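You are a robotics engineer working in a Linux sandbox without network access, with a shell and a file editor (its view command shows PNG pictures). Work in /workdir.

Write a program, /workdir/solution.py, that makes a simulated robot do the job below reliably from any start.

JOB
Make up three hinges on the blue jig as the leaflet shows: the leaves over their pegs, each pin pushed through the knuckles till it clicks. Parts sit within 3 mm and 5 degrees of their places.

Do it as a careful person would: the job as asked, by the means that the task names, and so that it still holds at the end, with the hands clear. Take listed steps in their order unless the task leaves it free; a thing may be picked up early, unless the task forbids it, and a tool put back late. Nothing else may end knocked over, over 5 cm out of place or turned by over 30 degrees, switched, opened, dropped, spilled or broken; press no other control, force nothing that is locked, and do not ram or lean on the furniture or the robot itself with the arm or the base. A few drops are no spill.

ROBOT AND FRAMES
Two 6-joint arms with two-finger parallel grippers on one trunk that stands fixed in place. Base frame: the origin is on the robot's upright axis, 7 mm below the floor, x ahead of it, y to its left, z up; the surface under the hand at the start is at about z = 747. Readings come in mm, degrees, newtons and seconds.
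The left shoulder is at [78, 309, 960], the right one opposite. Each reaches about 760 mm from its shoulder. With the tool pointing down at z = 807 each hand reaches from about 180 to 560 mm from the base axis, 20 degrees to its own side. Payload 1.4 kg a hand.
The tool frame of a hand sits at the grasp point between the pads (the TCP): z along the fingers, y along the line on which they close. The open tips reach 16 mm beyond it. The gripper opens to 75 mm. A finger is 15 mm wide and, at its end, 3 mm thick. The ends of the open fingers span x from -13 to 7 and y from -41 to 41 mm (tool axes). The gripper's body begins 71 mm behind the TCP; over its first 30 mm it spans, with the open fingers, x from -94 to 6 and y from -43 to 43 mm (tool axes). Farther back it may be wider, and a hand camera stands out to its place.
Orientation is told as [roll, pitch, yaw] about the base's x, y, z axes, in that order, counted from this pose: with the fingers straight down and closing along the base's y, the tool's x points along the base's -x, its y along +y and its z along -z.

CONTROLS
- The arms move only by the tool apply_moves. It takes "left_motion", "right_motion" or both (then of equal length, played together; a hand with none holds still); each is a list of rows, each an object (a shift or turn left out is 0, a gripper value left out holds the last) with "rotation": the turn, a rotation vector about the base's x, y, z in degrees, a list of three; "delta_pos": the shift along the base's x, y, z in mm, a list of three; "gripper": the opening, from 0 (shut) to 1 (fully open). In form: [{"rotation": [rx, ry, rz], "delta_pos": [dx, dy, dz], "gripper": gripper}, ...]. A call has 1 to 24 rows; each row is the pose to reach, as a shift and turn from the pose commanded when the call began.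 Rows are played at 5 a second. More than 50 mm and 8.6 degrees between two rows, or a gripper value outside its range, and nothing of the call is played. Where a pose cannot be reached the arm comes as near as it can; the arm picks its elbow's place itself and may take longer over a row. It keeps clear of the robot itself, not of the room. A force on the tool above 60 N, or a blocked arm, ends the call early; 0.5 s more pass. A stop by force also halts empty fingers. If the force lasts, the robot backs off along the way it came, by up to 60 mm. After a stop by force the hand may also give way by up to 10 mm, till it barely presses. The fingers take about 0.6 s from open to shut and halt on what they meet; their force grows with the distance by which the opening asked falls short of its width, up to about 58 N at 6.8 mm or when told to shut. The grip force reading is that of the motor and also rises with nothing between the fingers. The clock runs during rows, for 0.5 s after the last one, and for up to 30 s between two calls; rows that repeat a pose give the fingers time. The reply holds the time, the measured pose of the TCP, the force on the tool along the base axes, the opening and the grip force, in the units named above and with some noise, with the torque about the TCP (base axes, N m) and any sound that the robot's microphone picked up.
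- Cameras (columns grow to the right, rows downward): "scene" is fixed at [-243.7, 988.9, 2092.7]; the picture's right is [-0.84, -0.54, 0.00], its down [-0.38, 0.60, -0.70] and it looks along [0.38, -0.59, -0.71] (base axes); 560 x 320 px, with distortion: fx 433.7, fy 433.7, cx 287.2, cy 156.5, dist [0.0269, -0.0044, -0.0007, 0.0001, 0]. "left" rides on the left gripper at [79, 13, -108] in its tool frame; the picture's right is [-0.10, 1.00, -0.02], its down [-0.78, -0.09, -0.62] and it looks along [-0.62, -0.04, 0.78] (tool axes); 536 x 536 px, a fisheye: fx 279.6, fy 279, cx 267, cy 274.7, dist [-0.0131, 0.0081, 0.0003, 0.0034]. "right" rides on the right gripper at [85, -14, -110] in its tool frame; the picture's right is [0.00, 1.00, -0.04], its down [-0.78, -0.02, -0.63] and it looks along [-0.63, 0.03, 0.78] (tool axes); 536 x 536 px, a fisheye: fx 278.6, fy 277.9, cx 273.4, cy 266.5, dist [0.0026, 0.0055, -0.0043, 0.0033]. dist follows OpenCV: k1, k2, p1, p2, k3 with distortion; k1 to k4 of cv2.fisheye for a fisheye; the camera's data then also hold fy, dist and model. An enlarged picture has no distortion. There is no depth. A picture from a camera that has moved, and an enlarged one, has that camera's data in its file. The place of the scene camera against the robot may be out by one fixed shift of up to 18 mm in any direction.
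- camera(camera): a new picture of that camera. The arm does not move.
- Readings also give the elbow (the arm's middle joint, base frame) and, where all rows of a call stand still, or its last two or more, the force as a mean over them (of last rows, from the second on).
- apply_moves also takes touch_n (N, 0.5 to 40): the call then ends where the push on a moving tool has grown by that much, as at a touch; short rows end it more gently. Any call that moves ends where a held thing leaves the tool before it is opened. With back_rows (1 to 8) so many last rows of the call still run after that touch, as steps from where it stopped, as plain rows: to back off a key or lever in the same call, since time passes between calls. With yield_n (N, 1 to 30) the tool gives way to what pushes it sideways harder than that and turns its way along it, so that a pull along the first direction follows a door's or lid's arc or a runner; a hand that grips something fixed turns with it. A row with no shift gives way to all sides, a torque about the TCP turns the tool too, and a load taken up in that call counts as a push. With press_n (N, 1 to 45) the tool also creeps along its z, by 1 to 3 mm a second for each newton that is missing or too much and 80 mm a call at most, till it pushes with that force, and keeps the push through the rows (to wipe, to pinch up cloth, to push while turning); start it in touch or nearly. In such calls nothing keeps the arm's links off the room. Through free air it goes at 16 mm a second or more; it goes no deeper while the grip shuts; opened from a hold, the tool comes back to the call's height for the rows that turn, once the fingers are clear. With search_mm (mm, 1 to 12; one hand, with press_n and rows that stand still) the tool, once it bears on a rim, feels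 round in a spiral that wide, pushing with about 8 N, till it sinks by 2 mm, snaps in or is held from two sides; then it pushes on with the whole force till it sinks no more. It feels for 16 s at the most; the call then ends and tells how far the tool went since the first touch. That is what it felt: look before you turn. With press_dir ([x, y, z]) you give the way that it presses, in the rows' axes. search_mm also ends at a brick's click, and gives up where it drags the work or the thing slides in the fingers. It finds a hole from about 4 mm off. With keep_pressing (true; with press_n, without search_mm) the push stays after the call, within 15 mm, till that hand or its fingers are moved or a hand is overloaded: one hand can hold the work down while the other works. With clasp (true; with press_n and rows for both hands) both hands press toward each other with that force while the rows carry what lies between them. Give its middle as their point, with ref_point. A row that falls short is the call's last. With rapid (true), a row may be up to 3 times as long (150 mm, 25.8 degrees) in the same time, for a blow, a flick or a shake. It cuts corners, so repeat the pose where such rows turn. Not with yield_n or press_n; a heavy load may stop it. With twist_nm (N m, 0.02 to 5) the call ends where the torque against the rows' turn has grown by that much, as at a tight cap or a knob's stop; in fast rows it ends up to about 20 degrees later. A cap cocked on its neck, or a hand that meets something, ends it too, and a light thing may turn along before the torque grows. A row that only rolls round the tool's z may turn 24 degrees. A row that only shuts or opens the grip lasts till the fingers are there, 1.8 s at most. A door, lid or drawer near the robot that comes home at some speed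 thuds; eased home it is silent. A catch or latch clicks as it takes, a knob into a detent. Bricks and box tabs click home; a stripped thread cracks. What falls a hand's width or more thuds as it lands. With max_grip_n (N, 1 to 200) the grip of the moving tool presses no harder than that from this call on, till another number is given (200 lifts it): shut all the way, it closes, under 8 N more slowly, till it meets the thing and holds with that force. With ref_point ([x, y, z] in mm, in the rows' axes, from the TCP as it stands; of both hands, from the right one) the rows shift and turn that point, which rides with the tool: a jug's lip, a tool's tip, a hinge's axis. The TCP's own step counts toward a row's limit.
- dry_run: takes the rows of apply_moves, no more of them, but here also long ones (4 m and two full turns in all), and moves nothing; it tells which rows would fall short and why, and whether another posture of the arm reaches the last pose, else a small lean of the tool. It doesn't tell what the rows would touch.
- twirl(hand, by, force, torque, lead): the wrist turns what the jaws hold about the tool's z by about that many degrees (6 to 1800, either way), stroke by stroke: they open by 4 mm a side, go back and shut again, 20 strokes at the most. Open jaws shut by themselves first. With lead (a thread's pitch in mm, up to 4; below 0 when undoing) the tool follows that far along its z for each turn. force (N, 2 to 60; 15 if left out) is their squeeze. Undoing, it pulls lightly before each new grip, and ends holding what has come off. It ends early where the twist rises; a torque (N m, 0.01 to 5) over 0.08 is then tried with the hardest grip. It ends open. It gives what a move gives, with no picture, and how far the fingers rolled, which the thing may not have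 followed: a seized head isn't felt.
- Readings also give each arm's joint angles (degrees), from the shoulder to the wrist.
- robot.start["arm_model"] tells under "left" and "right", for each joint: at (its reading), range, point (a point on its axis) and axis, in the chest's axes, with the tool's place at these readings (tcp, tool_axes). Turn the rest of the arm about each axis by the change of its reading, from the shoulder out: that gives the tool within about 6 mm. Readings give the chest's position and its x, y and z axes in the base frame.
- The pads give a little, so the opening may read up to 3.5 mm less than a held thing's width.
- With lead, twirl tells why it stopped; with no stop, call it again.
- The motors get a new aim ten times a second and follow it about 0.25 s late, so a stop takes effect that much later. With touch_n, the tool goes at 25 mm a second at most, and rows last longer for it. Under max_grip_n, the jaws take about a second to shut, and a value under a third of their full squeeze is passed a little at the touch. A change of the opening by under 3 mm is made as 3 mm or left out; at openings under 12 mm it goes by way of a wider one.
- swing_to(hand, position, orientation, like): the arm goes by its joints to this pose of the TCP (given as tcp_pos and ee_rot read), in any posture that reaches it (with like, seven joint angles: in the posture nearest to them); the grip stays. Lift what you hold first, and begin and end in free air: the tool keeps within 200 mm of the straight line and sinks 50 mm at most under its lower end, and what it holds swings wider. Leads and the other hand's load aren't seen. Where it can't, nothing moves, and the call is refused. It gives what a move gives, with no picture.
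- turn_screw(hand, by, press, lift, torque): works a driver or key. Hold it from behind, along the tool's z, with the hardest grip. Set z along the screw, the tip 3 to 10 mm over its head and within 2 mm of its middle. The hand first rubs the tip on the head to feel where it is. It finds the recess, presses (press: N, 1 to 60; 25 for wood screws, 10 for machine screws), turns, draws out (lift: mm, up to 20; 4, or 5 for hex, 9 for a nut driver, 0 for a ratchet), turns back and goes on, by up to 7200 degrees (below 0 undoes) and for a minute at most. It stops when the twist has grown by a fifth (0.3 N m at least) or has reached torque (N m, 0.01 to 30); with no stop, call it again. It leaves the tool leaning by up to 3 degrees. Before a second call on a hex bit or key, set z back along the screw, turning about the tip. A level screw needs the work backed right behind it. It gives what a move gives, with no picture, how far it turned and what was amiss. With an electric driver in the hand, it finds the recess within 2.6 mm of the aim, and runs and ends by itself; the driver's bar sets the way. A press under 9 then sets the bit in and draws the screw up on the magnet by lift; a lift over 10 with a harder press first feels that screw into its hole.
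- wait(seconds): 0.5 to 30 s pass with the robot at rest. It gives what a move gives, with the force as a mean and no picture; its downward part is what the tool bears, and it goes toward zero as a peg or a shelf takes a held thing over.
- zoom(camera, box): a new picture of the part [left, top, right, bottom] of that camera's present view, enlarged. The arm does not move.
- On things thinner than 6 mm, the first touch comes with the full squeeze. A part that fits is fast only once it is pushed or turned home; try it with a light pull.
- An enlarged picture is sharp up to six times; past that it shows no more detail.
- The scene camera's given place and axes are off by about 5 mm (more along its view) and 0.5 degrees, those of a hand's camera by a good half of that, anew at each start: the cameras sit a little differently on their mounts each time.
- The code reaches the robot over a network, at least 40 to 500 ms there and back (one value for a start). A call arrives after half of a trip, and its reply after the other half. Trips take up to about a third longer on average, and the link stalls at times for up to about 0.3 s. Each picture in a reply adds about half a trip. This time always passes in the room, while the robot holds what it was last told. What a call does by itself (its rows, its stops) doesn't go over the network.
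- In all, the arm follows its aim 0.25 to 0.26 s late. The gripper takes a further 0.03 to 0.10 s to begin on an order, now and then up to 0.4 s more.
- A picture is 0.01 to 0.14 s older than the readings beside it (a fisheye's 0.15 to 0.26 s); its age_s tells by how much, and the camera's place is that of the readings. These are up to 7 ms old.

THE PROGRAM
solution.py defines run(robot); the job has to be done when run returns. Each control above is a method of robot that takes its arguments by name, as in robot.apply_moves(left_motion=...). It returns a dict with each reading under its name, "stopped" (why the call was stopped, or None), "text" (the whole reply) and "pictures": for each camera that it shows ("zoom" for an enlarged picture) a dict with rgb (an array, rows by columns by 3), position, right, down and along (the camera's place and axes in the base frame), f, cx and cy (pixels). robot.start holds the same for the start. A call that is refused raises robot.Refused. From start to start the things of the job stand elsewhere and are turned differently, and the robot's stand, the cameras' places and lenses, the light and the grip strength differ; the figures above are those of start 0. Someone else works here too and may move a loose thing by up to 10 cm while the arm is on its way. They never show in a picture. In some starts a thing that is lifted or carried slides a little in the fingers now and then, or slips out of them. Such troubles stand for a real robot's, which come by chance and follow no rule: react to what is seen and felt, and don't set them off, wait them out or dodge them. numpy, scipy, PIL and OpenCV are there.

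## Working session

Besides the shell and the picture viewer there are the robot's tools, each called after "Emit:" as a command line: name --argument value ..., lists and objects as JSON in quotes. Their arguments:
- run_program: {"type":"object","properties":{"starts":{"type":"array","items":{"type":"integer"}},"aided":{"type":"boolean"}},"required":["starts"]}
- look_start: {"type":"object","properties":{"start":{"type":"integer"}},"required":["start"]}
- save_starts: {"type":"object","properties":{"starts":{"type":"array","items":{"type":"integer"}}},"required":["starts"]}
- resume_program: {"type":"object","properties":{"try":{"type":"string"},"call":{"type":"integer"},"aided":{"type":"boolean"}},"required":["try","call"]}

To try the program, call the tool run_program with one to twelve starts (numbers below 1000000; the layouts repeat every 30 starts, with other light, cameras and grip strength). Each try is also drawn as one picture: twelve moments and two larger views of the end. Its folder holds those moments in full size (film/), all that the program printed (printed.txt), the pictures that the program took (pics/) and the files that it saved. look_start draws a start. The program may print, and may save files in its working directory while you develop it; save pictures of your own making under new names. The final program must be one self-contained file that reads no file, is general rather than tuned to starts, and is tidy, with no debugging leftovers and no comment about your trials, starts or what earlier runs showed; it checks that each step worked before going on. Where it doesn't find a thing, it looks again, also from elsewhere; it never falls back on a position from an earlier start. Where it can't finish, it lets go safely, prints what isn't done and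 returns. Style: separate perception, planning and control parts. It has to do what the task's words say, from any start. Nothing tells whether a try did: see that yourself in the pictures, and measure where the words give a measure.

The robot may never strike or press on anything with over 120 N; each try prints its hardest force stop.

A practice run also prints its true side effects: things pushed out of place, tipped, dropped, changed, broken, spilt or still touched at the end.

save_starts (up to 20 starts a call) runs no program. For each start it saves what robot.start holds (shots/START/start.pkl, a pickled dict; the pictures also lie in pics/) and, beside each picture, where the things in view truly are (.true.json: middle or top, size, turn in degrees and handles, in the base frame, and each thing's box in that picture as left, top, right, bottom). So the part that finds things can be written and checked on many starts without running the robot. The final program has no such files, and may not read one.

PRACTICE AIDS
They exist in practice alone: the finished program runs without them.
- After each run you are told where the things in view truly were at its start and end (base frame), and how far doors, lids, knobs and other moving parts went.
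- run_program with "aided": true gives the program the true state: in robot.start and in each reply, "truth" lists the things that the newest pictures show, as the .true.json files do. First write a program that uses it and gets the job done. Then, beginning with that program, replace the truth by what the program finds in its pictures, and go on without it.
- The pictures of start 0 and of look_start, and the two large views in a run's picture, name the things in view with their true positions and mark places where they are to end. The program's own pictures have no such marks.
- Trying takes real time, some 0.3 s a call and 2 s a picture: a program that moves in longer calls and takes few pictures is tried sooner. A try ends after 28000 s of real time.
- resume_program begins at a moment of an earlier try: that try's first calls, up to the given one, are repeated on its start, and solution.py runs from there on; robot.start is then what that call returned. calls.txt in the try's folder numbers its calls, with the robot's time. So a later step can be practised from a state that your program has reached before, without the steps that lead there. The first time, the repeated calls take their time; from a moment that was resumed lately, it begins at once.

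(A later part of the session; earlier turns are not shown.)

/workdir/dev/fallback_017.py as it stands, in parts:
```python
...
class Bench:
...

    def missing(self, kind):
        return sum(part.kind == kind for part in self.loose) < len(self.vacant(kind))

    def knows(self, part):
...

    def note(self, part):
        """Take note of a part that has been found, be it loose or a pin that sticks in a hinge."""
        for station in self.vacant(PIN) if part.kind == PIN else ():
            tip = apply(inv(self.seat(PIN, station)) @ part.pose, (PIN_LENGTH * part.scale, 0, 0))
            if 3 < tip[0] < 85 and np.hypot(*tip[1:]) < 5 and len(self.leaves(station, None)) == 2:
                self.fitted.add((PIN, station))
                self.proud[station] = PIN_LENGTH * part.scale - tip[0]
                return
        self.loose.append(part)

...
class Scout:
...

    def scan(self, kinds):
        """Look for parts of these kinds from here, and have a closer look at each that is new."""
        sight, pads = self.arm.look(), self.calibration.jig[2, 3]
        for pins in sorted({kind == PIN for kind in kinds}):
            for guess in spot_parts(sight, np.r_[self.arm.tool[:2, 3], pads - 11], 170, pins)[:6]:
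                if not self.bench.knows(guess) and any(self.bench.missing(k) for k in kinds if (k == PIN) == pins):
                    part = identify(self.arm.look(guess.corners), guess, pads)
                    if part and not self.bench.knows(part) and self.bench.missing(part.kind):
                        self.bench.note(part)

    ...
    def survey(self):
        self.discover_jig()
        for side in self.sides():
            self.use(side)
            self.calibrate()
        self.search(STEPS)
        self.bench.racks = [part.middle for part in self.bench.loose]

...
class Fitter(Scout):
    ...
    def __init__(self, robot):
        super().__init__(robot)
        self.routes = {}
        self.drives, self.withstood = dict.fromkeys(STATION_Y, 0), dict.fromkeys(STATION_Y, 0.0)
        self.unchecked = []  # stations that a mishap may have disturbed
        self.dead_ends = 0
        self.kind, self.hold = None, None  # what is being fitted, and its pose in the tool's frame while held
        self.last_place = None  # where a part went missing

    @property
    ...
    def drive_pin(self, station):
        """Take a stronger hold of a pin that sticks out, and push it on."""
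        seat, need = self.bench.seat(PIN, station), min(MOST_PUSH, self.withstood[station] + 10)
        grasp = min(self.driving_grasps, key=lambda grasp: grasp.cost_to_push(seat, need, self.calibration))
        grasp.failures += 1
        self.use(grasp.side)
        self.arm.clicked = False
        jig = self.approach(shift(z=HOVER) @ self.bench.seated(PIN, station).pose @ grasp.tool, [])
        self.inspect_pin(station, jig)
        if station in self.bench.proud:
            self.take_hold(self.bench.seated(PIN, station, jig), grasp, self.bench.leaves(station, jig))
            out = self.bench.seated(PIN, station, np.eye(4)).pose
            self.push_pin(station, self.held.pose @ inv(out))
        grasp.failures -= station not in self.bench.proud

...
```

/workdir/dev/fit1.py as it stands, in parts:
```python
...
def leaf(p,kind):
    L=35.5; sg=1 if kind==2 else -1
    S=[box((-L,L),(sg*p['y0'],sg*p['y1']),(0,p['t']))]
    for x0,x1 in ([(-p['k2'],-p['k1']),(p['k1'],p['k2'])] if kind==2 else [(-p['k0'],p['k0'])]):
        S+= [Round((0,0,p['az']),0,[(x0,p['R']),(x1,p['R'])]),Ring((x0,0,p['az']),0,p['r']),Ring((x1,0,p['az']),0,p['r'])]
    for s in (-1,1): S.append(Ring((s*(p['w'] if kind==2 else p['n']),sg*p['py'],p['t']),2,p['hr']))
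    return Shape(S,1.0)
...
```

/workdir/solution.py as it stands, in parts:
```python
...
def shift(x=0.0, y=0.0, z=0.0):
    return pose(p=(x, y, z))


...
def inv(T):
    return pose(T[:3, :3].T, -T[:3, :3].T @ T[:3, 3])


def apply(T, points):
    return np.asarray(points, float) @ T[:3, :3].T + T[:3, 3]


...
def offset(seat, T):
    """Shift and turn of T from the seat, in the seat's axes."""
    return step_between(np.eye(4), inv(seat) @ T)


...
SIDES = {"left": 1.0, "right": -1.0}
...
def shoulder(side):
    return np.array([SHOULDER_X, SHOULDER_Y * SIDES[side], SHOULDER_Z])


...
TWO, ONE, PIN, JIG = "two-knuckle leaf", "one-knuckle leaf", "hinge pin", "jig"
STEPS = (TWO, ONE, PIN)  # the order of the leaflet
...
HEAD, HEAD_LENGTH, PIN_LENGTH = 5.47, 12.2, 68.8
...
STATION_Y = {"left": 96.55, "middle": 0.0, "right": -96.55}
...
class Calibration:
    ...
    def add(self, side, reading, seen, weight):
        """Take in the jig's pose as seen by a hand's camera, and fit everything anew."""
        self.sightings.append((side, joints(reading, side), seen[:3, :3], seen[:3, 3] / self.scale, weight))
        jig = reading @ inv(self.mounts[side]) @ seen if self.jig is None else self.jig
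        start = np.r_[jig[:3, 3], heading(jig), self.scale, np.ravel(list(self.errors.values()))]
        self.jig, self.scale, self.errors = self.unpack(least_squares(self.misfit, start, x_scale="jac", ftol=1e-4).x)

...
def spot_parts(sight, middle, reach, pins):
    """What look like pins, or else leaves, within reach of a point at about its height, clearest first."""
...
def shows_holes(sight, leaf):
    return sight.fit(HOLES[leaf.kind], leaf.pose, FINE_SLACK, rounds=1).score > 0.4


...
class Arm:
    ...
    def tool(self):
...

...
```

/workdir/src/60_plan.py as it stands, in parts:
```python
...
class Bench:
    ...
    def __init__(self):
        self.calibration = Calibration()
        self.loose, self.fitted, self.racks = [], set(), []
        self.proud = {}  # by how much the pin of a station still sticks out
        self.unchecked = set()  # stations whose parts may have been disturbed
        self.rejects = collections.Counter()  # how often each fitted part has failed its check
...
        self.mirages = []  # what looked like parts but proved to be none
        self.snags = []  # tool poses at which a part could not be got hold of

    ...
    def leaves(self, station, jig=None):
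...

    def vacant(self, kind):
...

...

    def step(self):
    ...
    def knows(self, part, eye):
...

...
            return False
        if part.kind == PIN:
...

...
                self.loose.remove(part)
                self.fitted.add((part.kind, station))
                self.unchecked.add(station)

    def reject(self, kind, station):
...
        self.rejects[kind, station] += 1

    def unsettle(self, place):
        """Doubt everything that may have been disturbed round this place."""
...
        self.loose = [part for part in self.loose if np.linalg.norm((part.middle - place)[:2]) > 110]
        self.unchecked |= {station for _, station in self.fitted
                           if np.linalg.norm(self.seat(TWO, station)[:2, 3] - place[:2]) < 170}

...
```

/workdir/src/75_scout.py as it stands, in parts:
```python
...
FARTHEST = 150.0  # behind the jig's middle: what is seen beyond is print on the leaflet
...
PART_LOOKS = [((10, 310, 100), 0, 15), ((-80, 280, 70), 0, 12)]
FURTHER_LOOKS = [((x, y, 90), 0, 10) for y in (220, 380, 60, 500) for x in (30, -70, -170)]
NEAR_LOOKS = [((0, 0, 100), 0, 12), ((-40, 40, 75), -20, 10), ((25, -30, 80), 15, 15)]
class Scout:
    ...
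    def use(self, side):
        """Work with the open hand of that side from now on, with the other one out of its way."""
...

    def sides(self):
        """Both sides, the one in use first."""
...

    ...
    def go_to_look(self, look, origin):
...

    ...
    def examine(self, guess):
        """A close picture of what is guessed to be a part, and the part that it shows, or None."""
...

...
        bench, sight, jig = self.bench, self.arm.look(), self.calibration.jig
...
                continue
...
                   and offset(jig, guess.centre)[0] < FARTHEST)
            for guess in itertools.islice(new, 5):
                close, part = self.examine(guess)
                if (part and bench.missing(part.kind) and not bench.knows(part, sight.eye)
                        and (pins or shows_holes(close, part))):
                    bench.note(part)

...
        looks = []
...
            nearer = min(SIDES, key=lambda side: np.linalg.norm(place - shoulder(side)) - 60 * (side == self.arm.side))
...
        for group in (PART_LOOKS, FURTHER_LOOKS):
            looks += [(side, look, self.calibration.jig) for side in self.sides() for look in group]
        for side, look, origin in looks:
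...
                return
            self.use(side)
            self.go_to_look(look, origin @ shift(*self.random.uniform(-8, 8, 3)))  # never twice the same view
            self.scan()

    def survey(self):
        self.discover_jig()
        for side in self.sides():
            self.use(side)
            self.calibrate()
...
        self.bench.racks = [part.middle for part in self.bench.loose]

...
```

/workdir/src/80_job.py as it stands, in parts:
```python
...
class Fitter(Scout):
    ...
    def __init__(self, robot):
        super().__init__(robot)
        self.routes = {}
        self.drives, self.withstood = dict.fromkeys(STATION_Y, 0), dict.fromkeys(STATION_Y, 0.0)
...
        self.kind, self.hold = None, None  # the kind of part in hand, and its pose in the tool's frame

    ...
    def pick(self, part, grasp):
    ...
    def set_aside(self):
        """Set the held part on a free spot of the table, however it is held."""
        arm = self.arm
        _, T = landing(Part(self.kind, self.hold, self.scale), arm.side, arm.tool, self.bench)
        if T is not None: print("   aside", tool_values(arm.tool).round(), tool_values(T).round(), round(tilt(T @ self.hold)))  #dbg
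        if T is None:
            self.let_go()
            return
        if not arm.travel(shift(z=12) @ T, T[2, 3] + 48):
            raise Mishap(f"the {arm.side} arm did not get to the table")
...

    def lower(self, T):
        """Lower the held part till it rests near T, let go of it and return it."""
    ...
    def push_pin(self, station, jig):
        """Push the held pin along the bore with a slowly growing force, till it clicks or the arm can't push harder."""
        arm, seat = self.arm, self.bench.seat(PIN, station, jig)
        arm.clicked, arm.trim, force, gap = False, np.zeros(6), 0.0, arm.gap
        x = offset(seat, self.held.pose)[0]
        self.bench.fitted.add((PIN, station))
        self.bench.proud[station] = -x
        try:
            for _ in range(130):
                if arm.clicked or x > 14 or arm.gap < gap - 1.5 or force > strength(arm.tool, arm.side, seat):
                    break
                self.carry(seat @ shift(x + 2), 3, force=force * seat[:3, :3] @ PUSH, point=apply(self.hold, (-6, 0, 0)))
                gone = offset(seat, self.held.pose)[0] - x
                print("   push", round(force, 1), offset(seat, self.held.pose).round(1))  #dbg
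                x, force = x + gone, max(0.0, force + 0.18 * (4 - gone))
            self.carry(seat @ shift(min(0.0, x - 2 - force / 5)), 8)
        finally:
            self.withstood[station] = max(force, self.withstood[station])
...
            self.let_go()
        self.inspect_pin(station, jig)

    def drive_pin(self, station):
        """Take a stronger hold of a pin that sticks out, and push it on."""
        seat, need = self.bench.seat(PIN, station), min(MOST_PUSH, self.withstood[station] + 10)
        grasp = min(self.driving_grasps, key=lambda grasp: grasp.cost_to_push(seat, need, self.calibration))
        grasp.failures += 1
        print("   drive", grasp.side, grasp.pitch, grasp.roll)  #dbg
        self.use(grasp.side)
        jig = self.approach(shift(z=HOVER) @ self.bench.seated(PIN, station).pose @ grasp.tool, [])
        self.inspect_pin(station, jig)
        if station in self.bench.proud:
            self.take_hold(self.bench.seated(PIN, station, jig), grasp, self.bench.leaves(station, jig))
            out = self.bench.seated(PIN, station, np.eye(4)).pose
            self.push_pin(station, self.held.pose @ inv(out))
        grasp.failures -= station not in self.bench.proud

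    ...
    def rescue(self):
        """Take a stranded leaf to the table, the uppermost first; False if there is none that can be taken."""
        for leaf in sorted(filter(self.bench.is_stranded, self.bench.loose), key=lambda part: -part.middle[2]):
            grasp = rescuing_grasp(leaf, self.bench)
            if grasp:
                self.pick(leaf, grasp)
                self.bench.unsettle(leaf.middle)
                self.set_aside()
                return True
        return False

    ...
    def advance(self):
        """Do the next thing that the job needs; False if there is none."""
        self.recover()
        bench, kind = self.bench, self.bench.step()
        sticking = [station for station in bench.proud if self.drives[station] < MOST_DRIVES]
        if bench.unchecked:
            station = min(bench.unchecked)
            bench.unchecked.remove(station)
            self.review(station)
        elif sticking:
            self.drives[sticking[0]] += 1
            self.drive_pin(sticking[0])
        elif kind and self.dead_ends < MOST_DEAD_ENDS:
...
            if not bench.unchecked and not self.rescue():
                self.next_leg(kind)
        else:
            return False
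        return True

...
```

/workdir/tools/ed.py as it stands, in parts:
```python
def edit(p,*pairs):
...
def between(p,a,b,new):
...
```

```bash
cd /workdir && cat src/65_rescue.py src/70_arm.py; cat dev/debug.py dev/inject.py tools/build.sh tools/log.sh tools/ed.py
```

```text
# ======================================================================================
# Planning: getting a stranded leaf out and onto the table, right side up
# ======================================================================================

FULL_BITE = 6.0  # how far the fingers should reach down the faces that they pinch
FINGER_PROFILE = np.array([(7, 0, -56), (FINGER_FRONT, 0, FINGER_END), (FINGER_BACK, 0, FINGER_END), (-75, 0, -56)])
HAND_BULK = np.array([(x, sign * y, z) for sign in (-1, 1)  # corners of the gripper's body, the wrist and the camera
                      for x, y, z in ((-94, 50, -68), (-94, 50, -110), (7, 50, -68), (-80, 32, -260),
                                      (104, 30, -118), (90, 30, -92))])
ATTITUDES = np.array([tool_pose((0, 0, 0), 0, pitch, roll) for pitch in range(-75, 81, 5) for roll in (-15, -5, 0, 5, 15)])


def pinches(kind):
    """Pairs of opposite points by which a leaf can be held, with how far their faces reach above them."""
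    side, spans = PLATE_SIDE[kind], KNUCKLE_SPANS[kind]
    for (start, end), (y, z) in itertools.product(spans, ((0, 0), (-3, 0), (3, 0), (0, 3.5))):
        yield (start, y, KNUCKLE + z), (end, y, KNUCKLE + z), 3.0 - 0.3 * abs(y) - z
    for x in (-29, -23, -6, 0, 6, 23, 29):
        on_knuckle = any(start < x < end for start, end in spans)
        inner = (x, -side * KNUCKLE, KNUCKLE - 2) if on_knuckle else (x, side * PLATE_INNER, PLATE / 2)
        yield inner, (x, side * PLATE_OUTER, PLATE / 2), PLATE / 2


class Pinch:
    """A grasp on a stranded leaf in which the fingers come down as far as the things round it allow.

    The frame lies between the pinched points, with its y axis along the line on which the fingers close.
    """

    def __init__(self, leaf, frame, points, rim, obstacles, pitch):
        R = tool_pose((0, 0, 0), 0, pitch)
        xs, _, zs = apply(R, FINGER_PROFILE).T
        tip = np.array([np.interp(pitch, (-65, 65), xs[[2, 1]]), 0.0, zs.min()])
        xs, zs = np.array([min(xs[:2]) - 0.1, xs[1], xs[2], max(xs[2:]) + 0.1]) - tip[0], zs - tip[2]
        underside = np.min([np.interp(obstacles[:, 0] + play, xs, zs) for play in (-1.5, 0, 1.5)], axis=0)
        top = points[:, 2].min() + rim
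        self.bite = min(FULL_BITE, top - np.max(obstacles[:, 2] - underside, initial=-np.inf))
        self.tool = inv(leaf.pose) @ frame @ shift(z=top - self.bite) @ shift(*-tip) @ R
        self.side, self.pitch, self.failures, self.width = None, pitch, 0, np.ptp(points[:, 1])
        self.cost = (0.15 * (FULL_BITE - self.bite) ** 2 + 20 * max(0.0, 1.5 - self.bite) - 0.3 * rim
                     + ((pitch - 15) / 40) ** 2 + 3 * np.ptp(points[:, 2]) / self.width + 4 * frame[2, 1] ** 2)


def possible_pinches(leaf, bench):
    things = bench.surroundings(leaf), leaf.surface
    for (*pair, rim), sign, slant in itertools.product(pinches(leaf.kind), (1, -1), (0, -13, 13)):
        points = apply(leaf.pose, leaf.scale * np.array(pair))
        line = sign * unit(points[1] - points[0])
        ahead = unit(np.cross(line, [0, 0, 1]))
        frame = pose(np.c_[ahead, line, np.cross(ahead, line)] @ rot("x", slant), points.mean(0))
        points, around, own = (apply(inv(frame), cloud) for cloud in (points, *things))
        half = abs(points[0, 1])
        obstacles = np.r_[around[np.abs(around[:, 1]) > half - 1], own[np.abs(own[:, 1]) > half + 1.5]]
        obstacles = obstacles[np.abs(obstacles[:, 1]) < half + 9]
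        if abs(frame[2, 1]) < 0.65:
            yield from (Pinch(leaf, frame, points, rim, obstacles, pitch) for pitch in (-30, -15, 0, 15, 30, 42))


def landing_costs(held):
    """For each attitude of the hand: the cost of so letting go of a part, and the grasp point's height.

    held is the part in the tool's frame.  A leaf that leans by less than 80 degrees settles right side up.
    """
    ups = ATTITUDES[:, 2, :3].T
    heights = -(held.surface @ ups).min(0)
    room = (HAND_BULK @ ups).min(0) + heights
    lean = np.degrees(np.arccos(np.clip(held.pose[:3, 2] @ ups, -1, 1)))
    costs = np.where(lean < 80, lean / 25 + np.maximum(0, lean - 68) / 4, 22 - lean / 30) + np.maximum(0, 1 - room / 20)
    return np.where(room > 2, costs, np.inf), heights


def landing(held, side, start, bench):
    """The cost and the tool pose of the best way to set a held part on the table, coming from the start."""
    costs, heights = landing_costs(held)
    spots = sorted(bench.spots(), key=lambda spot: (not bench.is_free(spot), np.linalg.norm(spot - start[:3, 3])))[:4]
    best, to_jig = (np.inf, None), inv(bench.calibration.jig)
    for k in np.argsort(costs):
        if costs[k] >= best[0]:
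            break
        for spot, yaw in itertools.product(spots, range(-135, 136, 15)):
            T = flat(*spot + [0, 0, heights[k]], yaw) @ shift(*-apply(ATTITUDES[k], held.middle)[:2]) @ ATTITUDES[k]
            lies = to_jig @ T @ held.pose
            # a leaf that is still upside down is best turned over from crosswise
            askew = abs(lies[0, 0]) * 3 if tilt(lies) > 80 else abs(heading(lies)) / 90
            cost = costs[k] + askew + strain(T, side, bench.calibration) + 5 * (not bench.is_free(spot))
            best = min(best, (cost, T), key=lambda option: option[0])
    return best


def rescuing_grasp(leaf, bench):
    """The best pinch for taking a stranded leaf to the table, or None."""
    options, calibration = [], bench.calibration
    for pinch in possible_pinches(leaf, bench):
        T, held = leaf.pose @ pinch.tool, Part(leaf.kind, inv(pinch.tool), leaf.scale)
        x, _, z = apply(inv(calibration.jig) @ T, HAND_BULK).T
        crowding = max(0.0, 14 - z.min()) / 10 + max(0.0, (x - 0.36 * z).max() - 115) / 6  # the jig, the leaflet
        snagging = sum((2.5 + snag[:3, 1] @ T[:3, 1]) * np.exp(-np.sum((snag - T)[:3, 3] ** 2) / 15 ** 2)
                       for snag in bench.snags)
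        if pinch.bite > 0 and z.min() > TABLE + 3:
            cost, least = pinch.cost + crowding + snagging, landing_costs(held)[0].min()
            options += [(cost + strain(T, side, calibration), least, side, pinch, held) for side in SIDES]
    lowest, best = np.inf, None
    for cost, least, side, pinch, held in sorted(options, key=lambda option: option[0] + option[1]):
        if cost + least + 1 >= lowest:
            break
        cost += landing(held, side, leaf.pose, bench)[0]
        if cost < lowest:
            lowest, best, pinch.side = cost, pinch, side
    return best


# ======================================================================================
# Control: one arm
# ======================================================================================

LAG = np.array([0.1, 0.28, 0.12, 0.08, 0.1, 0.1])  # friction holds each joint back by this
MOST_ROWS = 24


class Mishap(Exception):
    """A step did not turn out as it should."""


class Arm:
    """One arm with its gripper and camera.  Poses asked for and told are true ones, not readings."""

    def __init__(self, robot, side, calibration):
        self.robot, self.side, self.calibration, self.clicked = robot, side, calibration, False
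        self.note(robot.start)
        self.command, self.opening, self.trim = self.reading, FULL_GAP, np.zeros(6)
        self.lens = Picture(robot.start["pictures"][side])
        calibration.mounts[side] = inv(self.lens.read_pose) @ self.reading

    @property
    def tool(self):
        return self.calibration.true(self.reading, self.side)

    @property
    def mount(self):
        return self.calibration.mounts[self.side]

    def note(self, reply):
        turned = Rotation.from_euler("xyz", reply[f"{self.side}_ee_rot"], degrees=True).as_matrix()
        self.reading = pose(turned @ FINGERS_DOWN, reply[f"{self.side}_tcp_pos"])
        self.gap = reply[f"{self.side}_finger_gap"]

    def call(self, control, **arguments):
        try:
            reply = control(**arguments)
        except self.robot.Refused as refusal:
            raise Mishap(f"a call was refused: {refusal}") from refusal
        self.clicked |= bool(re.search("heard:.*(snap|click)", reply["text"]))
        return reply

    def play(self, commands):
        """Send a row for each commanded pose."""
        for first in range(0, len(commands), MOST_ROWS):
            batch = commands[first:first + MOST_ROWS]
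            steps = [step_between(self.command, T).tolist() for T in batch]
            rows = [{"delta_pos": s[:3], "rotation": s[3:], "gripper": float(self.opening / FULL_GAP)} for s in steps]
            reply = self.call(self.robot.apply_moves, **{f"{self.side}_motion": rows})
            self.note(reply)
            self.command = batch[-1]
            if reply["stopped"] or "out of reach" in reply["text"]:
                self.command, self.trim = self.reading, np.zeros(6)
                if reply["stopped"]:
                    raise Mishap(reply["stopped"])
                return

    def move(self, *waypoints, pace=30.0, force=(0, 0, 0), point=(0, 0, 0)):
        """Go through the tool poses at some mm a row, aiming past the last by the joints' lag and give."""
        wanted = [self.calibration.reading(T, self.side) for T in waypoints]
        goal = joints(wanted[-1], self.side)
        way = goal - joints(([self.reading] + wanted)[-2], self.side)
        beyond = self.trim + LAG * np.tanh(way / 0.2) + give(goal, self.side, force, point)
        wanted[-1] = forward(goal + beyond, self.side)
        wanted = [T for A, B in zip([self.command] + wanted, wanted) for T in wrist_detour(A, B, self.side) + [B]]
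        rows = [T for A, B in zip([self.command] + wanted, wanted) for T in glide(A, B, pace)]
        self.play(rows + rows[-1:])

    def settle(self, T, tolerance, tries=8, point=(0, 0, 0)):
        """Correct the pose till a point of the tool is within the tolerance (x, y, z) of its aim."""
        goal = joints(self.calibration.reading(T, self.side), self.side)
        for _ in range(tries):
            if (np.abs(apply(T, point) - apply(self.tool, point)) < tolerance).all():
                return
            self.move(T, pace=4.0)
            self.trim = np.clip(0.8 * self.trim + 0.3 * (goal - joints(self.reading, self.side)), -0.4, 0.4)

    def travel(self, T, height):
        """Go to T, by way of the given height unless it lies straight above or below; True if it got there."""
        ends = self.tool, T
        over = [shift(z=max(0.0, height - end[2, 3])) @ end for end in ends]
        near = np.linalg.norm((T - ends[0])[:2, 3]) < 12 and np.linalg.norm(step_between(*ends)[3:]) < 10
        self.trim = np.zeros(6)
        self.move(*[top for top, end in zip(over, ends) if not near and end[2, 3] < height - 5], T)
        astray = step_between(self.command, self.reading)
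        if np.linalg.norm(astray[:3]) > 9 or np.linalg.norm(astray[3:]) > 2.2:
            self.command = self.reading
        if np.linalg.norm(self.tool[:3, 3] - T[:3, 3]) > 8:
            self.move(T)
        return np.linalg.norm(self.tool[:3, 3] - T[:3, 3]) < 12

    def grip(self, opening):
        self.opening = opening
        self.play([self.command] * 3)

    def look(self, points=None):
        """A picture from the hand's camera, enlarged round the given points if there are any."""
        camera = self.tool @ inv(self.mount)
        if points is None:
            data = self.call(self.robot.camera, camera=self.side)["pictures"][self.side]
        else:
            frame = self.lens.frame(apply(inv(camera), points))
            data = self.call(self.robot.zoom, camera=self.side, box=frame)["pictures"]["zoom"]
        return Sight(Picture(data), camera, (hand_shape(self.gap), self.mount, 1.2), self.calibration.scale)




# ---------------- development logging (not part of the final program)
import pickle, re, traceback, builtins, time as _time
np.set_printoptions(precision=2,suppress=True,linewidth=200)
_LOG=open('dev.txt','w')
def print(*a):
    builtins.print(re.sub(r'(?<=\S) +',' ',' '.join(map(str,a))).replace('[ ','['),file=_LOG,flush=True)
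    if str(a[0]).startswith(('Giving','Not done')): builtins.print(str(a[0])[:90])
    if str(a[0]).startswith('Trying'): _TRIES.append(1)
_TRIES=[]
class _Spy:
    def __init__(s,robot): s.r=robot; s.start=robot.start; s.Refused=robot.Refused; s.n=0; s.log=[]; s.t=0; s.truth=None
    def __getattr__(s,name):
        def call(**kw):
            r=getattr(s.r,name)(**kw); s.n+=1; s.t=r.get('time',s.t)
            if r.get('pictures') and r.get('truth'): s.truth=r['truth']
            odd=[l for l in r['text'].split('\n') if not re.match(r'time|(left|right)_|chest|(left|right) joints allow|stops so far',l) and (name not in('camera','zoom') or 'heard' in l)]
            if odd: print(f'      [{s.n}]',odd)
            s.log.append((s.n,name,kw,{k:v for k,v in r.items() if k not in('pictures',)})); return r
        return call
_FITS=[]; _spy=None
def _name(shape): return {id(v):k for k,v in SHAPES.items()}.get(id(shape),'jig')
_fit=Sight.fit
def _fit2(self,shape,guess,slack,others=(),rounds=2,**kw):
    f=_fit(self,shape,guess,slack,others,rounds,**kw)
    if rounds>1 and hasattr(self,'n'): _FITS.append(dict(n=self.n,name=_name(shape),guess=guess,slack=slack,pose=f.pose,score=f.score,share=f.share,doubt=f.doubt,others=[(p.kind,p.pose) for p in others]))
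    return f
Sight.fit=_fit2
_SIGHTS={}
_look=Arm.look
def _look2(self,points=None):
    v=_look(self,points); v.n=_spy.n; _SIGHTS[v.n]=dict(side=self.side,camera=v.camera,gap=self.gap,mount=self.mount,scale=v.scale,reading=self.reading,jig=self.calibration.jig,zoom=points is not None); return v
Arm.look=_look2
def _trace(cls,name,show):
    f=getattr(cls,name)
    def g(self,*a,**k):
        n=_spy.n; nf=len(_FITS); r=None; self._known=list(self.bench.loose)
        try: r=f(self,*a,**k); return r
        finally:
            try: txt=show(self,r,*a)
            except Exception as e: txt='-'
            print(f'[{n+1}-{_spy.n}] {_spy.t:.0f}s {name}',txt,' '.join(f"{x['name'][0]}{x['score']*100:.0f}" for x in _FITS[nf:][-14:]))
    setattr(cls,name,g)
def _rel(job,T): return offset(job.calibration.jig,T).round(0).astype(int)
_trace(Scout,'calibrate',lambda s,r:f'{s.arm.side} scale {s.scale:.3f} jig {s.calibration.jig[:3,3].round()} {heading(s.calibration.jig):.1f} err {s.calibration.errors[s.arm.side][:6].round(1)}')
_trace(Scout,'scan',lambda s,r,*a:s.arm.side+''.join(f' {p.kind[:3]}{_rel(s,p.pose)}' for p in s.bench.loose if p not in s._known))
_trace(Fitter,'pick',lambda s,r,p,g:f'{p.kind[:3]} {g.side} p{g.pitch} w{g.width:.0f} at {_rel(s,p.pose)} gap-width {s.arm.gap-g.width:.1f} hold {offset(np.eye(4),g.tool@s.hold).round(1) if s.hold is not None else None}')
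_trace(Fitter,'lower',lambda s,r,T:f'{_rel(s,T)} -> {_rel(s,r.pose)}')
_trace(Fitter,'place_leaf',lambda s,r,n:f'{s.kind[:3]} {n}')
_trace(Fitter,'place_pin',lambda s,r,n:f'{n}')
_trace(Fitter,'drive_pin',lambda s,r,n:f'{n}')
_trace(Fitter,'review',lambda s,r,n:f'{n}')
_run=run; _JOB=[]
_init=Fitter.__init__
def _init2(self,robot): _init(self,robot); _JOB.append(self)
Fitter.__init__=_init2
def run(robot):
    global _spy
    _spy=_Spy(robot); t=_time.process_time()
    try: _run(_spy)
    except Exception: builtins.print(traceback.format_exc()[-200:]); print(traceback.format_exc())
    finally:
        c=_JOB[0].calibration
        pickle.dump(dict(log=_spy.log,fits=_FITS,sights=_SIGHTS,truth=robot.start.get('truth'),cal=(c.errors,c.mounts,c.jig,c.scale),start={k:v for k,v in robot.start.items() if k!='pictures'}),open('log.pkl','wb')); print('cpu',round(_time.process_time()-t)); builtins.print('retries',len(_TRIES))


# ---------------- fault injection (development only)
_rng=[None]; _left={TWO:2,ONE:2,PIN:1}
_play=Arm.play
def _play2(self,commands):
    job=_JOB[0] if _JOB else None
    if _rng[0] is None: _rng[0]=np.random.default_rng(int(abs(self.lens.rgb.sum()))%100000)
    if job and job.hold is not None and self.gap>3 and len(commands)>5 and np.linalg.norm((commands[-1]-self.command)[:2,3])>60 and _left[job.kind]>0 and not job.bench.proud and _rng[0].random()<0.6:
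        _left[job.kind]-=1; k=_rng[0].integers(1,min(len(commands),22)-1); batch=commands[:k+2]
        steps=[step_between(self.command,T).tolist() for T in batch]
        rows=[{"delta_pos":s[:3],"rotation":s[3:],"gripper":0.0 if i<k else (self.gap+5)/FULL_GAP} for i,s in enumerate(steps)]
        self.note(self.call(self.robot.apply_moves,**{f"{self.side}_motion":rows})); self.command=batch[-1]
        _play(self,[self.command]*3)
        raise Mishap('INJECTED drop')
    _play(self,commands)
Arm.play=_play2
#!/bin/sh
# usage: build.sh [extra files]; with none, the final file (lines marked #dbg left out)
cd /workdir
if [ $# -eq 0 ]; then cat src/*.py | grep -v '#dbg$' > solution.py; else cat src/*.py "$@" > solution.py; fi
python -c "import ast;ast.parse(open('solution.py').read())"
#!/bin/sh
# log.sh RUN from count
grep -v '^ *\(push\|fine\)' /workdir/runs/$1/dev.txt | sed 's/\. / /g; s/\.\]/]/g; s/-knuckle leaf//; s/ hold \[[^]]*\]//; s/Trying again/!!/' | cut -c1-150 | tail -n +$2 | head -$3
def edit(p,*pairs):
    s=open(p).read()
    for a,b in pairs:
        assert s.count(a)==1,(p,a,s.count(a)); s=s.replace(a,b)
    open(p,'w').write(s)
def between(p,a,b,new):
    s=open(p).read(); i=s.index(a); j=s.index(b,i) if b else len(s); open(p,'w').write(s[:i]+new+s[j:])
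```

```bash
cd /workdir && cat > /tmp/e.py <<'EOF'
exec(open('tools/ed.py').read())
edit('src/80_job.py',
("""        self.dead_ends = 0
""","""        self.clicks, self.dead_ends = set(), 0
"""),
("""        self.last_place = None  # where a part went missing
""",""),
("""        self.last_place = self.lower(T @ self.hold).middle
""","""        self.bench.leads.append(self.lower(T @ self.hold).middle)
"""),
("""            self.withstood[station] = max(force, self.withstood[station])
""","""            self.withstood[station] = max(force, self.withstood[station])
            if arm.clicked:
                self.clicks.add(station)
"""),
("""        self.arm.clicked = False
        jig = self.approach""","""        jig = self.approach"""),
("""                self.pick(leaf, grasp)
                self.set_aside()
                self.bench.unsettle(leaf.middle)
""","""                self.pick(leaf, grasp)
                self.bench.unsettle(leaf.middle)
                self.set_aside()
"""))
edit('src/60_plan.py',
("""        self.mirages = []""","""        self.leads = collections.deque(maxlen=2)  # places where parts have lately been lost from view
        self.mirages = []"""),
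("""        \"\"\"Doubt everything that may have been disturbed round this place.\"\"\"
""","""        \"\"\"Doubt everything that may have been disturbed round this place.\"\"\"
        self.leads.append(place)
"""))
between('src/60_plan.py','    def note(self, part):','    def unsettle(','''    def is_in_place(self, part, station):
        """Whether this is a leaf on its pegs or a pin in its hinge."""
        seat = self.seat(part.kind, station)
        if len(self.leaves(station)) != STEPS.index(part.kind):
            return False
        if part.kind == PIN:
            tip = apply(inv(seat) @ part.pose, (PIN_LENGTH * part.scale, 0, 0))
            return 3 < tip[0] < 85 and np.hypot(*tip[1:]) < 5
        return np.abs(offset(seat, part.pose)).max() < 3 and self.rejects[part.kind, station] < 3

    def note(self, found):
        """Take note of a part that has been found."""
        self.loose.append(found)
        for part, station in itertools.product(sorted(self.loose, key=lambda p: STEPS.index(p.kind)), STATION_Y):
            if station in self.vacant(part.kind) and self.is_in_place(part, station):
                self.loose.remove(part)
                self.fitted.add((part.kind, station))
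                self.unchecked.add(station)

    def reject(self, kind, station):
        """Count a part as not fitted, and with it those that come after it."""
        self.fitted -= {(later, station) for later in STEPS[STEPS.index(kind):]}
        self.rejects[kind, station] += 1

''')
between('src/75_scout.py','    def scan(self, kinds):','    def survey(','''    def scan(self):
        """Look for the missing parts from here, and have a closer look at each that is new."""
        bench, sight, jig = self.bench, self.arm.look(), self.calibration.jig
        for pins, height in [(False, -11), (True, -11)] + [(False, 6)] * bool(bench.leads):
            kinds = (PIN,) if pins else (TWO, ONE)
            if not bench.missing(*kinds):
                continue
            new = (guess for guess in spot_parts(sight, np.r_[self.arm.tool[:2, 3], jig[2, 3] + height], 170, pins)
                   if bench.missing(*kinds) and not bench.knows(guess, sight.eye)
                   and offset(jig, guess.centre)[0] < FARTHEST)
            for guess in itertools.islice(new, 5):
                close, part = self.examine(guess)
                if (part and bench.missing(part.kind) and not bench.knows(part, sight.eye)
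                        and (pins or shows_holes(close, part))):
                    bench.note(part)

    def search(self, *kinds):
        """Look where things were last seen, then everywhere, till no part of these kinds is missing."""
        looks = []
        for look, place in itertools.product(NEAR_LOOKS, reversed(self.bench.leads)):
            nearer = min(SIDES, key=lambda side: np.linalg.norm(place - shoulder(side)) - 60 * (side == self.arm.side))
            looks.append((nearer, look, shift(*place[:2], self.calibration.jig[2, 3])))
        for group in (PART_LOOKS, FURTHER_LOOKS):
            looks += [(side, look, self.calibration.jig) for side in self.sides() for look in group]
        for side, look, origin in looks:
            if not self.bench.missing(*kinds):
                return
            self.use(side)
            self.go_to_look(look, origin @ shift(*self.random.uniform(-8, 8, 3)))  # never twice the same view
            self.scan()

''')
edit('src/75_scout.py',("self.search(STEPS)","self.search(*STEPS)"))
edit('src/80_job.py',("self.search([kind])","self.search(kind)"))
edit('src/60_plan.py',("""    def missing(self, kind):
        return sum(part.kind == kind for part in self.loose) < len(self.vacant(kind))
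""","""    def missing(self, *kinds):
        return any(sum(part.kind == kind for part in self.loose) < len(self.vacant(kind)) for kind in kinds)
"""))
EOF
python /tmp/e.py && tools/build.sh dev/debug.py dev/inject.py && python -m pyflakes solution.py 2>/dev/null | head; python -c "import solution"; cat dev/lib.py | head -40; cat dev/layouts.py
```

```text
import os; os.environ["OPENBLAS_NUM_THREADS"]="1"
import sys,pickle,glob,time,os
for f in sorted(glob.glob('/workdir/src/*.py')): exec(compile(open(f).read(),f,'exec'))
exec(open('/workdir/dev/shapefit.py').read().split('\n',2)[2])
exec(open('/workdir/dev/fit2.py').read().split('\n',1)[1].split("def fingers")[0])
S=[0,1,2,3,5,6,7,8,9,10,11,14]
def things(h): t=h['truth']; return t['things'] if isinstance(t,dict) else t

import json
from PIL import Image
class Run:
    def __init__(s,name):
        s.dir=glob.glob(f'/workdir/runs/{name}')[0]; d=pickle.load(open(s.dir+'/log.pkl','rb')); s.__dict__.update(d)
        files=[f for f in sorted(glob.glob(s.dir+'/pics/*.png'),key=lambda f:int(os.path.basename(f).split('_')[0])) if not os.path.basename(f).startswith('000')]
        s.files=dict(zip(sorted(s.sights)[::-1],files[::-1])); s.calls={n:(name,kw,r) for n,name,kw,r in s.log}
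    def sight(s,n):
        d=json.load(open(s.files[n][:-4]+'.json')); d['rgb']=np.array(Image.open(s.files[n]).convert('RGB')); h=s.sights[n]
        v=Sight(Picture(d),h['camera'],(hand_shape(h['gap']),h['mount'],1.2),h['scale']); v.n=n; return v
    def shape(s,f):
        return SHAPES.get(f['name'],JIG)
    def show(s,n,scale=1,gain=1.6,guess=False,fits=True):
        v=s.sight(n); it=[(s.shape(f).scaled(v.scale),inv(v.camera)@f['guess' if guess else 'pose']) for f in s.fits if f['n']==n and fits]
        im=draw(v.picture,it,scale,gain=gain); cv2.putText(im,str(n),(4,16),0,.5,(255,255,0)); return im
import json
def layout(s):
    th={}
    for f in glob.glob(f'/workdir/shots/{s}/pics/*.true.json')+glob.glob(f'/workdir/shots/{s}/*.true.json'):
        d=json.load(open(f)); th.update({tuple(t['centre']):t for t in (d['things'] if isinstance(d,dict) else d) if 'centre' in t})
    th=[t for t in th.values() if t['name'] in SHAPES]; pins=sorted([t for t in th if t['name']==PIN],key=lambda t:t['centre'][1])
    if len(pins)<3: return None
    b=Bench(); c=b.calibration; c.scale=sc=pins[1]['size'][2]/81; c.jig=flat(*pins[1]['centre'],pins[1]['yaw']+90)@shift(63.7*sc,261.5*sc,5.5*sc)
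    b.loose=[Part(t['name'],flat(*t['centre'],t['yaw']+90)@shift(*(-sc*np.mean(EXTENT[t['name']],1))),sc) for t in th]; b.racks=[p.middle for p in b.loose]
    return b
```

```bash
cd /workdir && cat > /tmp/e.py <<'EOF'
exec(open('tools/ed.py').read())
edit('src/75_scout.py',("[(False, 6)] * bool(bench.leads)","[(False, 6)] * bool(bench.racks)"),
("""            if not self.bench.missing(*kinds):
                return
""","""            if not self.bench.missing(*kinds):
                break
"""),
("""            self.scan()
""","""            self.scan()
        if not self.bench.missing(*STEPS):
            self.bench.leads.clear()
"""))
EOF
python /tmp/e.py && tools/build.sh dev/debug.py dev/inject.py
```

```text
(no output)
```

Emit:
run_program --starts '[1,6,12,13,16,3,8,9]' --aided true

```text
start 1: the program ran to its end; ended at 7483 s after 2911 calls; force stops 0; side effects: none; picture: runs/020_start1/film.png
truly, at the start (base frame, mm): two-knuckle leaf middle [652.0, -389.0, 761.0], turned 87.0 degrees; one-knuckle leaf middle [645.0, -241.0, 761.0], turned -78.0 degrees; two-knuckle leaf middle [541.0, 267.0, 761.0], turned -78.0 degrees; one-knuckle leaf middle [658.0, -299.0, 761.0], turned -79.0 degrees; two-knuckle leaf middle [559.0, 209.0, 761.0], turned -79.0 degrees; one-knuckle leaf middle [525.0, 348.0, 761.0], turned 99.0 degrees; hinge pin middle [533.0, -267.0, 762.0], turned -78.0 degrees; hinge pin middle [542.0, -310.0, 762.0], turned -78.0 degrees; hinge pin middle [550.0, -352.0, 762.0], turned -78.0 degrees
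truly, at the end (base frame, mm): two-knuckle leaf middle [553.0, -16.0, 773.0], turned -79.0 degrees; one-knuckle leaf middle [382.0, 30.0, 748.0], turned 164.0 degrees; two-knuckle leaf middle [454.0, -106.0, 748.0], turned -75.0 degrees; one-knuckle leaf middle [431.0, 2.0, 748.0], turned -73.0 degrees; two-knuckle leaf middle [574.0, -116.0, 773.0], turned -79.0 degrees; one-knuckle leaf middle [525.0, 348.0, 761.0], turned 99.0 degrees; hinge pin middle [533.0, -267.0, 762.0], turned -78.0 degrees; hinge pin middle [542.0, -310.0, 762.0], turned -78.0 degrees; hinge pin middle [550.0, -352.0, 762.0], turned -78.0 degrees
Not done: the two-knuckle leaf of the left hinge
Not done: the one-knuckle leaf of the left hinge
Not done: the one-knuckle leaf of the middle hinge
Not done: the one-knuckle leaf of the right hinge
Not done: the hinge pin of the left hinge
Not done: the hinge pin of the middle hinge
Not done: the hinge pin of the right hinge
retries 10

start 6: the program ran to its end; ended at 1161 s after 684 calls; force stops 0; side effects: none; picture: runs/020_start6/film.png
truly, at the start (base frame, mm): two-knuckle leaf middle [523.0, 383.0, 761.0], turned -92.0 degrees; one-knuckle leaf middle [541.0, 298.0, 761.0], turned -82.0 degrees; two-knuckle leaf middle [581.0, -283.0, 761.0], turned 84.0 degrees; one-knuckle leaf middle [576.0, -358.0, 761.0], turned 91.0 degrees; two-knuckle leaf middle [560.0, -216.0, 761.0], turned 78.0 degrees; one-knuckle leaf middle [531.0, 231.0, 761.0], turned 101.0 degrees; hinge pin middle [450.0, -217.0, 762.0], turned -87.0 degrees; hinge pin middle [453.0, -260.0, 762.0], turned -87.0 degrees; hinge pin middle [455.0, -304.0, 762.0], turned -87.0 degrees
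truly, at the end (base frame, mm): two-knuckle leaf middle [512.0, -73.0, 774.0], turned -86.0 degrees; one-knuckle leaf middle [502.0, 99.0, 774.0], turned -87.0 degrees; two-knuckle leaf middle [500.0, 130.0, 774.0], turned -87.0 degrees; one-knuckle leaf middle [514.0, -104.0, 774.0], turned -87.0 degrees; two-knuckle leaf middle [506.0, 28.0, 774.0], turned -87.0 degrees; one-knuckle leaf middle [508.0, -2.0, 774.0], turned -87.0 degrees; hinge pin middle [507.0, -89.0, 774.0], turned -86.0 degrees; hinge pin middle [500.0, 13.0, 773.0], turned -87.0 degrees; hinge pin middle [495.0, 114.0, 774.0], turned 94.0 degrees
retries 7

start 12: the program ran to its end; ended at 1098 s after 660 calls; force stops 0; side effects: none; picture: runs/020_start12/film.png
truly, at the start (base frame, mm): two-knuckle leaf middle [534.0, 362.0, 757.0], turned -77.0 degrees; one-knuckle leaf middle [547.0, -234.0, 757.0], turned -88.0 degrees; two-knuckle leaf middle [528.0, 284.0, 757.0], turned -88.0 degrees; one-knuckle leaf middle [547.0, -296.0, 757.0], turned -97.0 degrees; two-knuckle leaf middle [531.0, 212.0, 757.0], turned -88.0 degrees; one-knuckle leaf middle [553.0, -378.0, 757.0], turned -88.0 degrees; hinge pin middle [433.0, -241.0, 758.0], turned -88.0 degrees; hinge pin middle [434.0, -285.0, 758.0], turned -88.0 degrees; hinge pin middle [436.0, -329.0, 758.0], turned -88.0 degrees
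truly, at the end (base frame, mm): two-knuckle leaf middle [490.0, 105.0, 770.0], turned -88.0 degrees; one-knuckle leaf middle [491.0, 74.0, 770.0], turned -89.0 degrees; two-knuckle leaf middle [498.0, -99.0, 770.0], turned -88.0 degrees; one-knuckle leaf middle [495.0, -28.0, 770.0], turned -88.0 degrees; two-knuckle leaf middle [494.0, 3.0, 770.0], turned -88.0 degrees; one-knuckle leaf middle [499.0, -129.0, 770.0], turned -88.0 degrees; hinge pin middle [491.0, -114.0, 770.0], turned -88.0 degrees; hinge pin middle [487.0, -13.0, 770.0], turned -88.0 degrees; hinge pin middle [483.0, 89.0, 770.0], turned -92.0 degrees
retries 7

start 13: the program ran to its end; ended at 1149 s after 696 calls; force stops 0; side effects: none; picture: runs/020_start13/film.png
truly, at the start (base frame, mm): two-knuckle leaf middle [538.0, 346.0, 750.0], turned -86.0 degrees; one-knuckle leaf middle [569.0, -228.0, 750.0], turned -90.0 degrees; two-knuckle leaf middle [543.0, 274.0, 750.0], turned -86.0 degrees; one-knuckle leaf middle [582.0, -314.0, 750.0], turned -86.0 degrees; two-knuckle leaf middle [548.0, 202.0, 750.0], turned -86.0 degrees; one-knuckle leaf middle [586.0, -386.0, 750.0], turned -86.0 degrees; hinge pin middle [463.0, -254.0, 751.0], turned -86.0 degrees; hinge pin middle [465.0, -297.0, 751.0], turned -86.0 degrees; hinge pin middle [468.0, -341.0, 751.0], turned -86.0 degrees
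truly, at the end (base frame, mm): two-knuckle leaf middle [523.0, -109.0, 763.0], turned -86.0 degrees; one-knuckle leaf middle [518.0, -38.0, 763.0], turned -86.0 degrees; two-knuckle leaf middle [509.0, 94.0, 763.0], turned -86.0 degrees; one-knuckle leaf middle [525.0, -139.0, 763.0], turned -87.0 degrees; two-knuckle leaf middle [516.0, -8.0, 763.0], turned -86.0 degrees; one-knuckle leaf middle [512.0, 63.0, 763.0], turned -87.0 degrees; hinge pin middle [518.0, -124.0, 763.0], turned -86.0 degrees; hinge pin middle [510.0, -24.0, 763.0], turned -86.0 degrees; hinge pin middle [503.0, 78.0, 763.0], turned 91.0 degrees
retries 5

start 16: the program ran to its end; ended at 1146 s after 698 calls; force stops 0; side effects: none; picture: runs/020_start16/film.png
truly, at the start (base frame, mm): two-knuckle leaf middle [605.0, 328.0, 766.0], turned -97.0 degrees; one-knuckle leaf middle [545.0, -254.0, 766.0], turned -95.0 degrees; two-knuckle leaf middle [597.0, 256.0, 766.0], turned -97.0 degrees; one-knuckle leaf middle [534.0, -319.0, 766.0], turned -79.0 degrees; two-knuckle leaf middle [597.0, 174.0, 766.0], turned -94.0 degrees; one-knuckle leaf middle [516.0, -413.0, 766.0], turned -107.0 degrees; hinge pin middle [421.0, -249.0, 767.0], turned -97.0 degrees; hinge pin middle [416.0, -291.0, 767.0], turned -97.0 degrees; hinge pin middle [411.0, -333.0, 767.0], turned -97.0 degrees
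truly, at the end (base frame, mm): two-knuckle leaf middle [531.0, 83.0, 778.0], turned -96.0 degrees; one-knuckle leaf middle [504.0, -146.0, 778.0], turned -97.0 degrees; two-knuckle leaf middle [519.0, -16.0, 778.0], turned -97.0 degrees; one-knuckle leaf middle [516.0, -47.0, 778.0], turned -97.0 degrees; two-knuckle leaf middle [507.0, -116.0, 778.0], turned -97.0 degrees; one-knuckle leaf middle [527.0, 53.0, 778.0], turned -97.0 degrees; hinge pin middle [510.0, -31.0, 778.0], turned -97.0 degrees; hinge pin middle [522.0, 69.0, 778.0], turned -96.0 degrees; hinge pin middle [499.0, -130.0, 778.0], turned 83.0 degrees
retries 4

start 3: the program ran to its end; ended at 1508 s after 735 calls; force stops 0; side effects: none; picture: runs/020_start3/film.png
truly, at the start (base frame, mm): two-knuckle leaf middle [442.0, 485.0, 755.0], turned -73.0 degrees; one-knuckle leaf middle [576.0, -69.0, 755.0], turned -83.0 degrees; two-knuckle leaf middle [474.0, 430.0, 755.0], turned -79.0 degrees; one-knuckle leaf middle [582.0, -150.0, 755.0], turned -79.0 degrees; two-knuckle leaf middle [487.0, 359.0, 755.0], turned -79.0 degrees; one-knuckle leaf middle [595.0, -221.0, 755.0], turned -79.0 degrees; hinge pin middle [457.0, -105.0, 755.0], turned -79.0 degrees; hinge pin middle [465.0, -146.0, 755.0], turned -79.0 degrees; hinge pin middle [473.0, -189.0, 755.0], turned -79.0 degrees
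truly, at the end (base frame, mm): two-knuckle leaf middle [481.0, 147.0, 767.0], turned -79.0 degrees; one-knuckle leaf middle [505.0, 19.0, 767.0], turned -80.0 degrees; two-knuckle leaf middle [462.0, 245.0, 767.0], turned -79.0 degrees; one-knuckle leaf middle [487.0, 117.0, 767.0], turned -80.0 degrees; two-knuckle leaf middle [499.0, 49.0, 767.0], turned -80.0 degrees; one-knuckle leaf middle [468.0, 215.0, 767.0], turned -79.0 degrees; hinge pin middle [459.0, 228.0, 767.0], turned -79.0 degrees; hinge pin middle [478.0, 131.0, 767.0], turned 101.0 degrees; hinge pin middle [495.0, 33.0, 767.0], turned -80.0 degrees
retries 5

start 8: the program ran to its end; ended at 1277 s after 940 calls; force stops 0; side effects: none; picture: runs/020_start8/film.png
truly, at the start (base frame, mm): two-knuckle leaf middle [624.0, -131.0, 750.0], turned -67.0 degrees; one-knuckle leaf middle [514.0, 433.0, 750.0], turned -97.0 degrees; two-knuckle leaf middle [530.0, 361.0, 750.0], turned -77.0 degrees; one-knuckle leaf middle [647.0, -206.0, 750.0], turned -89.0 degrees; two-knuckle leaf middle [534.0, 292.0, 750.0], turned -78.0 degrees; one-knuckle leaf middle [660.0, -284.0, 750.0], turned -78.0 degrees; hinge pin middle [517.0, -169.0, 751.0], turned -78.0 degrees; hinge pin middle [527.0, -214.0, 751.0], turned -78.0 degrees; hinge pin middle [536.0, -259.0, 751.0], turned -78.0 degrees
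truly, at the end (base frame, mm): two-knuckle leaf middle [557.0, -24.0, 763.0], turned -78.0 degrees; one-knuckle leaf middle [518.0, 154.0, 763.0], turned -77.0 degrees; two-knuckle leaf middle [511.0, 185.0, 763.0], turned -78.0 degrees; one-knuckle leaf middle [541.0, 49.0, 763.0], turned -78.0 degrees; two-knuckle leaf middle [534.0, 81.0, 763.0], turned -77.0 degrees; one-knuckle leaf middle [564.0, -55.0, 763.0], turned -78.0 degrees; hinge pin middle [508.0, 168.0, 763.0], turned -77.0 degrees; hinge pin middle [553.0, -41.0, 763.0], turned -78.0 degrees; hinge pin middle [531.0, 63.0, 763.0], turned -77.0 degrees
retries 12

start 9: the program ran to its end; ended at 2333 s after 1033 calls; force stops 0; side effects: none; picture: runs/020_start9/film.png
truly, at the start (base frame, mm): two-knuckle leaf middle [497.0, 329.0, 764.0], turned -78.0 degrees; one-knuckle leaf middle [534.0, 199.0, 764.0], turned -85.0 degrees; two-knuckle leaf middle [523.0, 260.0, 764.0], turned -83.0 degrees; one-knuckle leaf middle [636.0, -318.0, 764.0], turned -78.0 degrees; two-knuckle leaf middle [645.0, -398.0, 764.0], turned -70.0 degrees; one-knuckle leaf middle [624.0, -236.0, 764.0], turned -91.0 degrees; hinge pin middle [509.0, -273.0, 765.0], turned -78.0 degrees; hinge pin middle [519.0, -318.0, 765.0], turned -78.0 degrees; hinge pin middle [528.0, -361.0, 765.0], turned -78.0 degrees
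truly, at the end (base frame, mm): two-knuckle leaf middle [504.0, 79.0, 777.0], turned -78.0 degrees; one-knuckle leaf middle [556.0, -157.0, 777.0], turned -78.0 degrees; two-knuckle leaf middle [549.0, -126.0, 777.0], turned -78.0 degrees; one-knuckle leaf middle [511.0, 48.0, 777.0], turned -78.0 degrees; two-knuckle leaf middle [527.0, -24.0, 777.0], turned -78.0 degrees; one-knuckle leaf middle [534.0, -54.0, 777.0], turned -78.0 degrees; hinge pin middle [523.0, -41.0, 777.0], turned -78.0 degrees; hinge pin middle [545.0, -144.0, 777.0], turned -77.0 degrees; hinge pin middle [501.0, 62.0, 777.0], turned -78.0 degrees
retries 6
```

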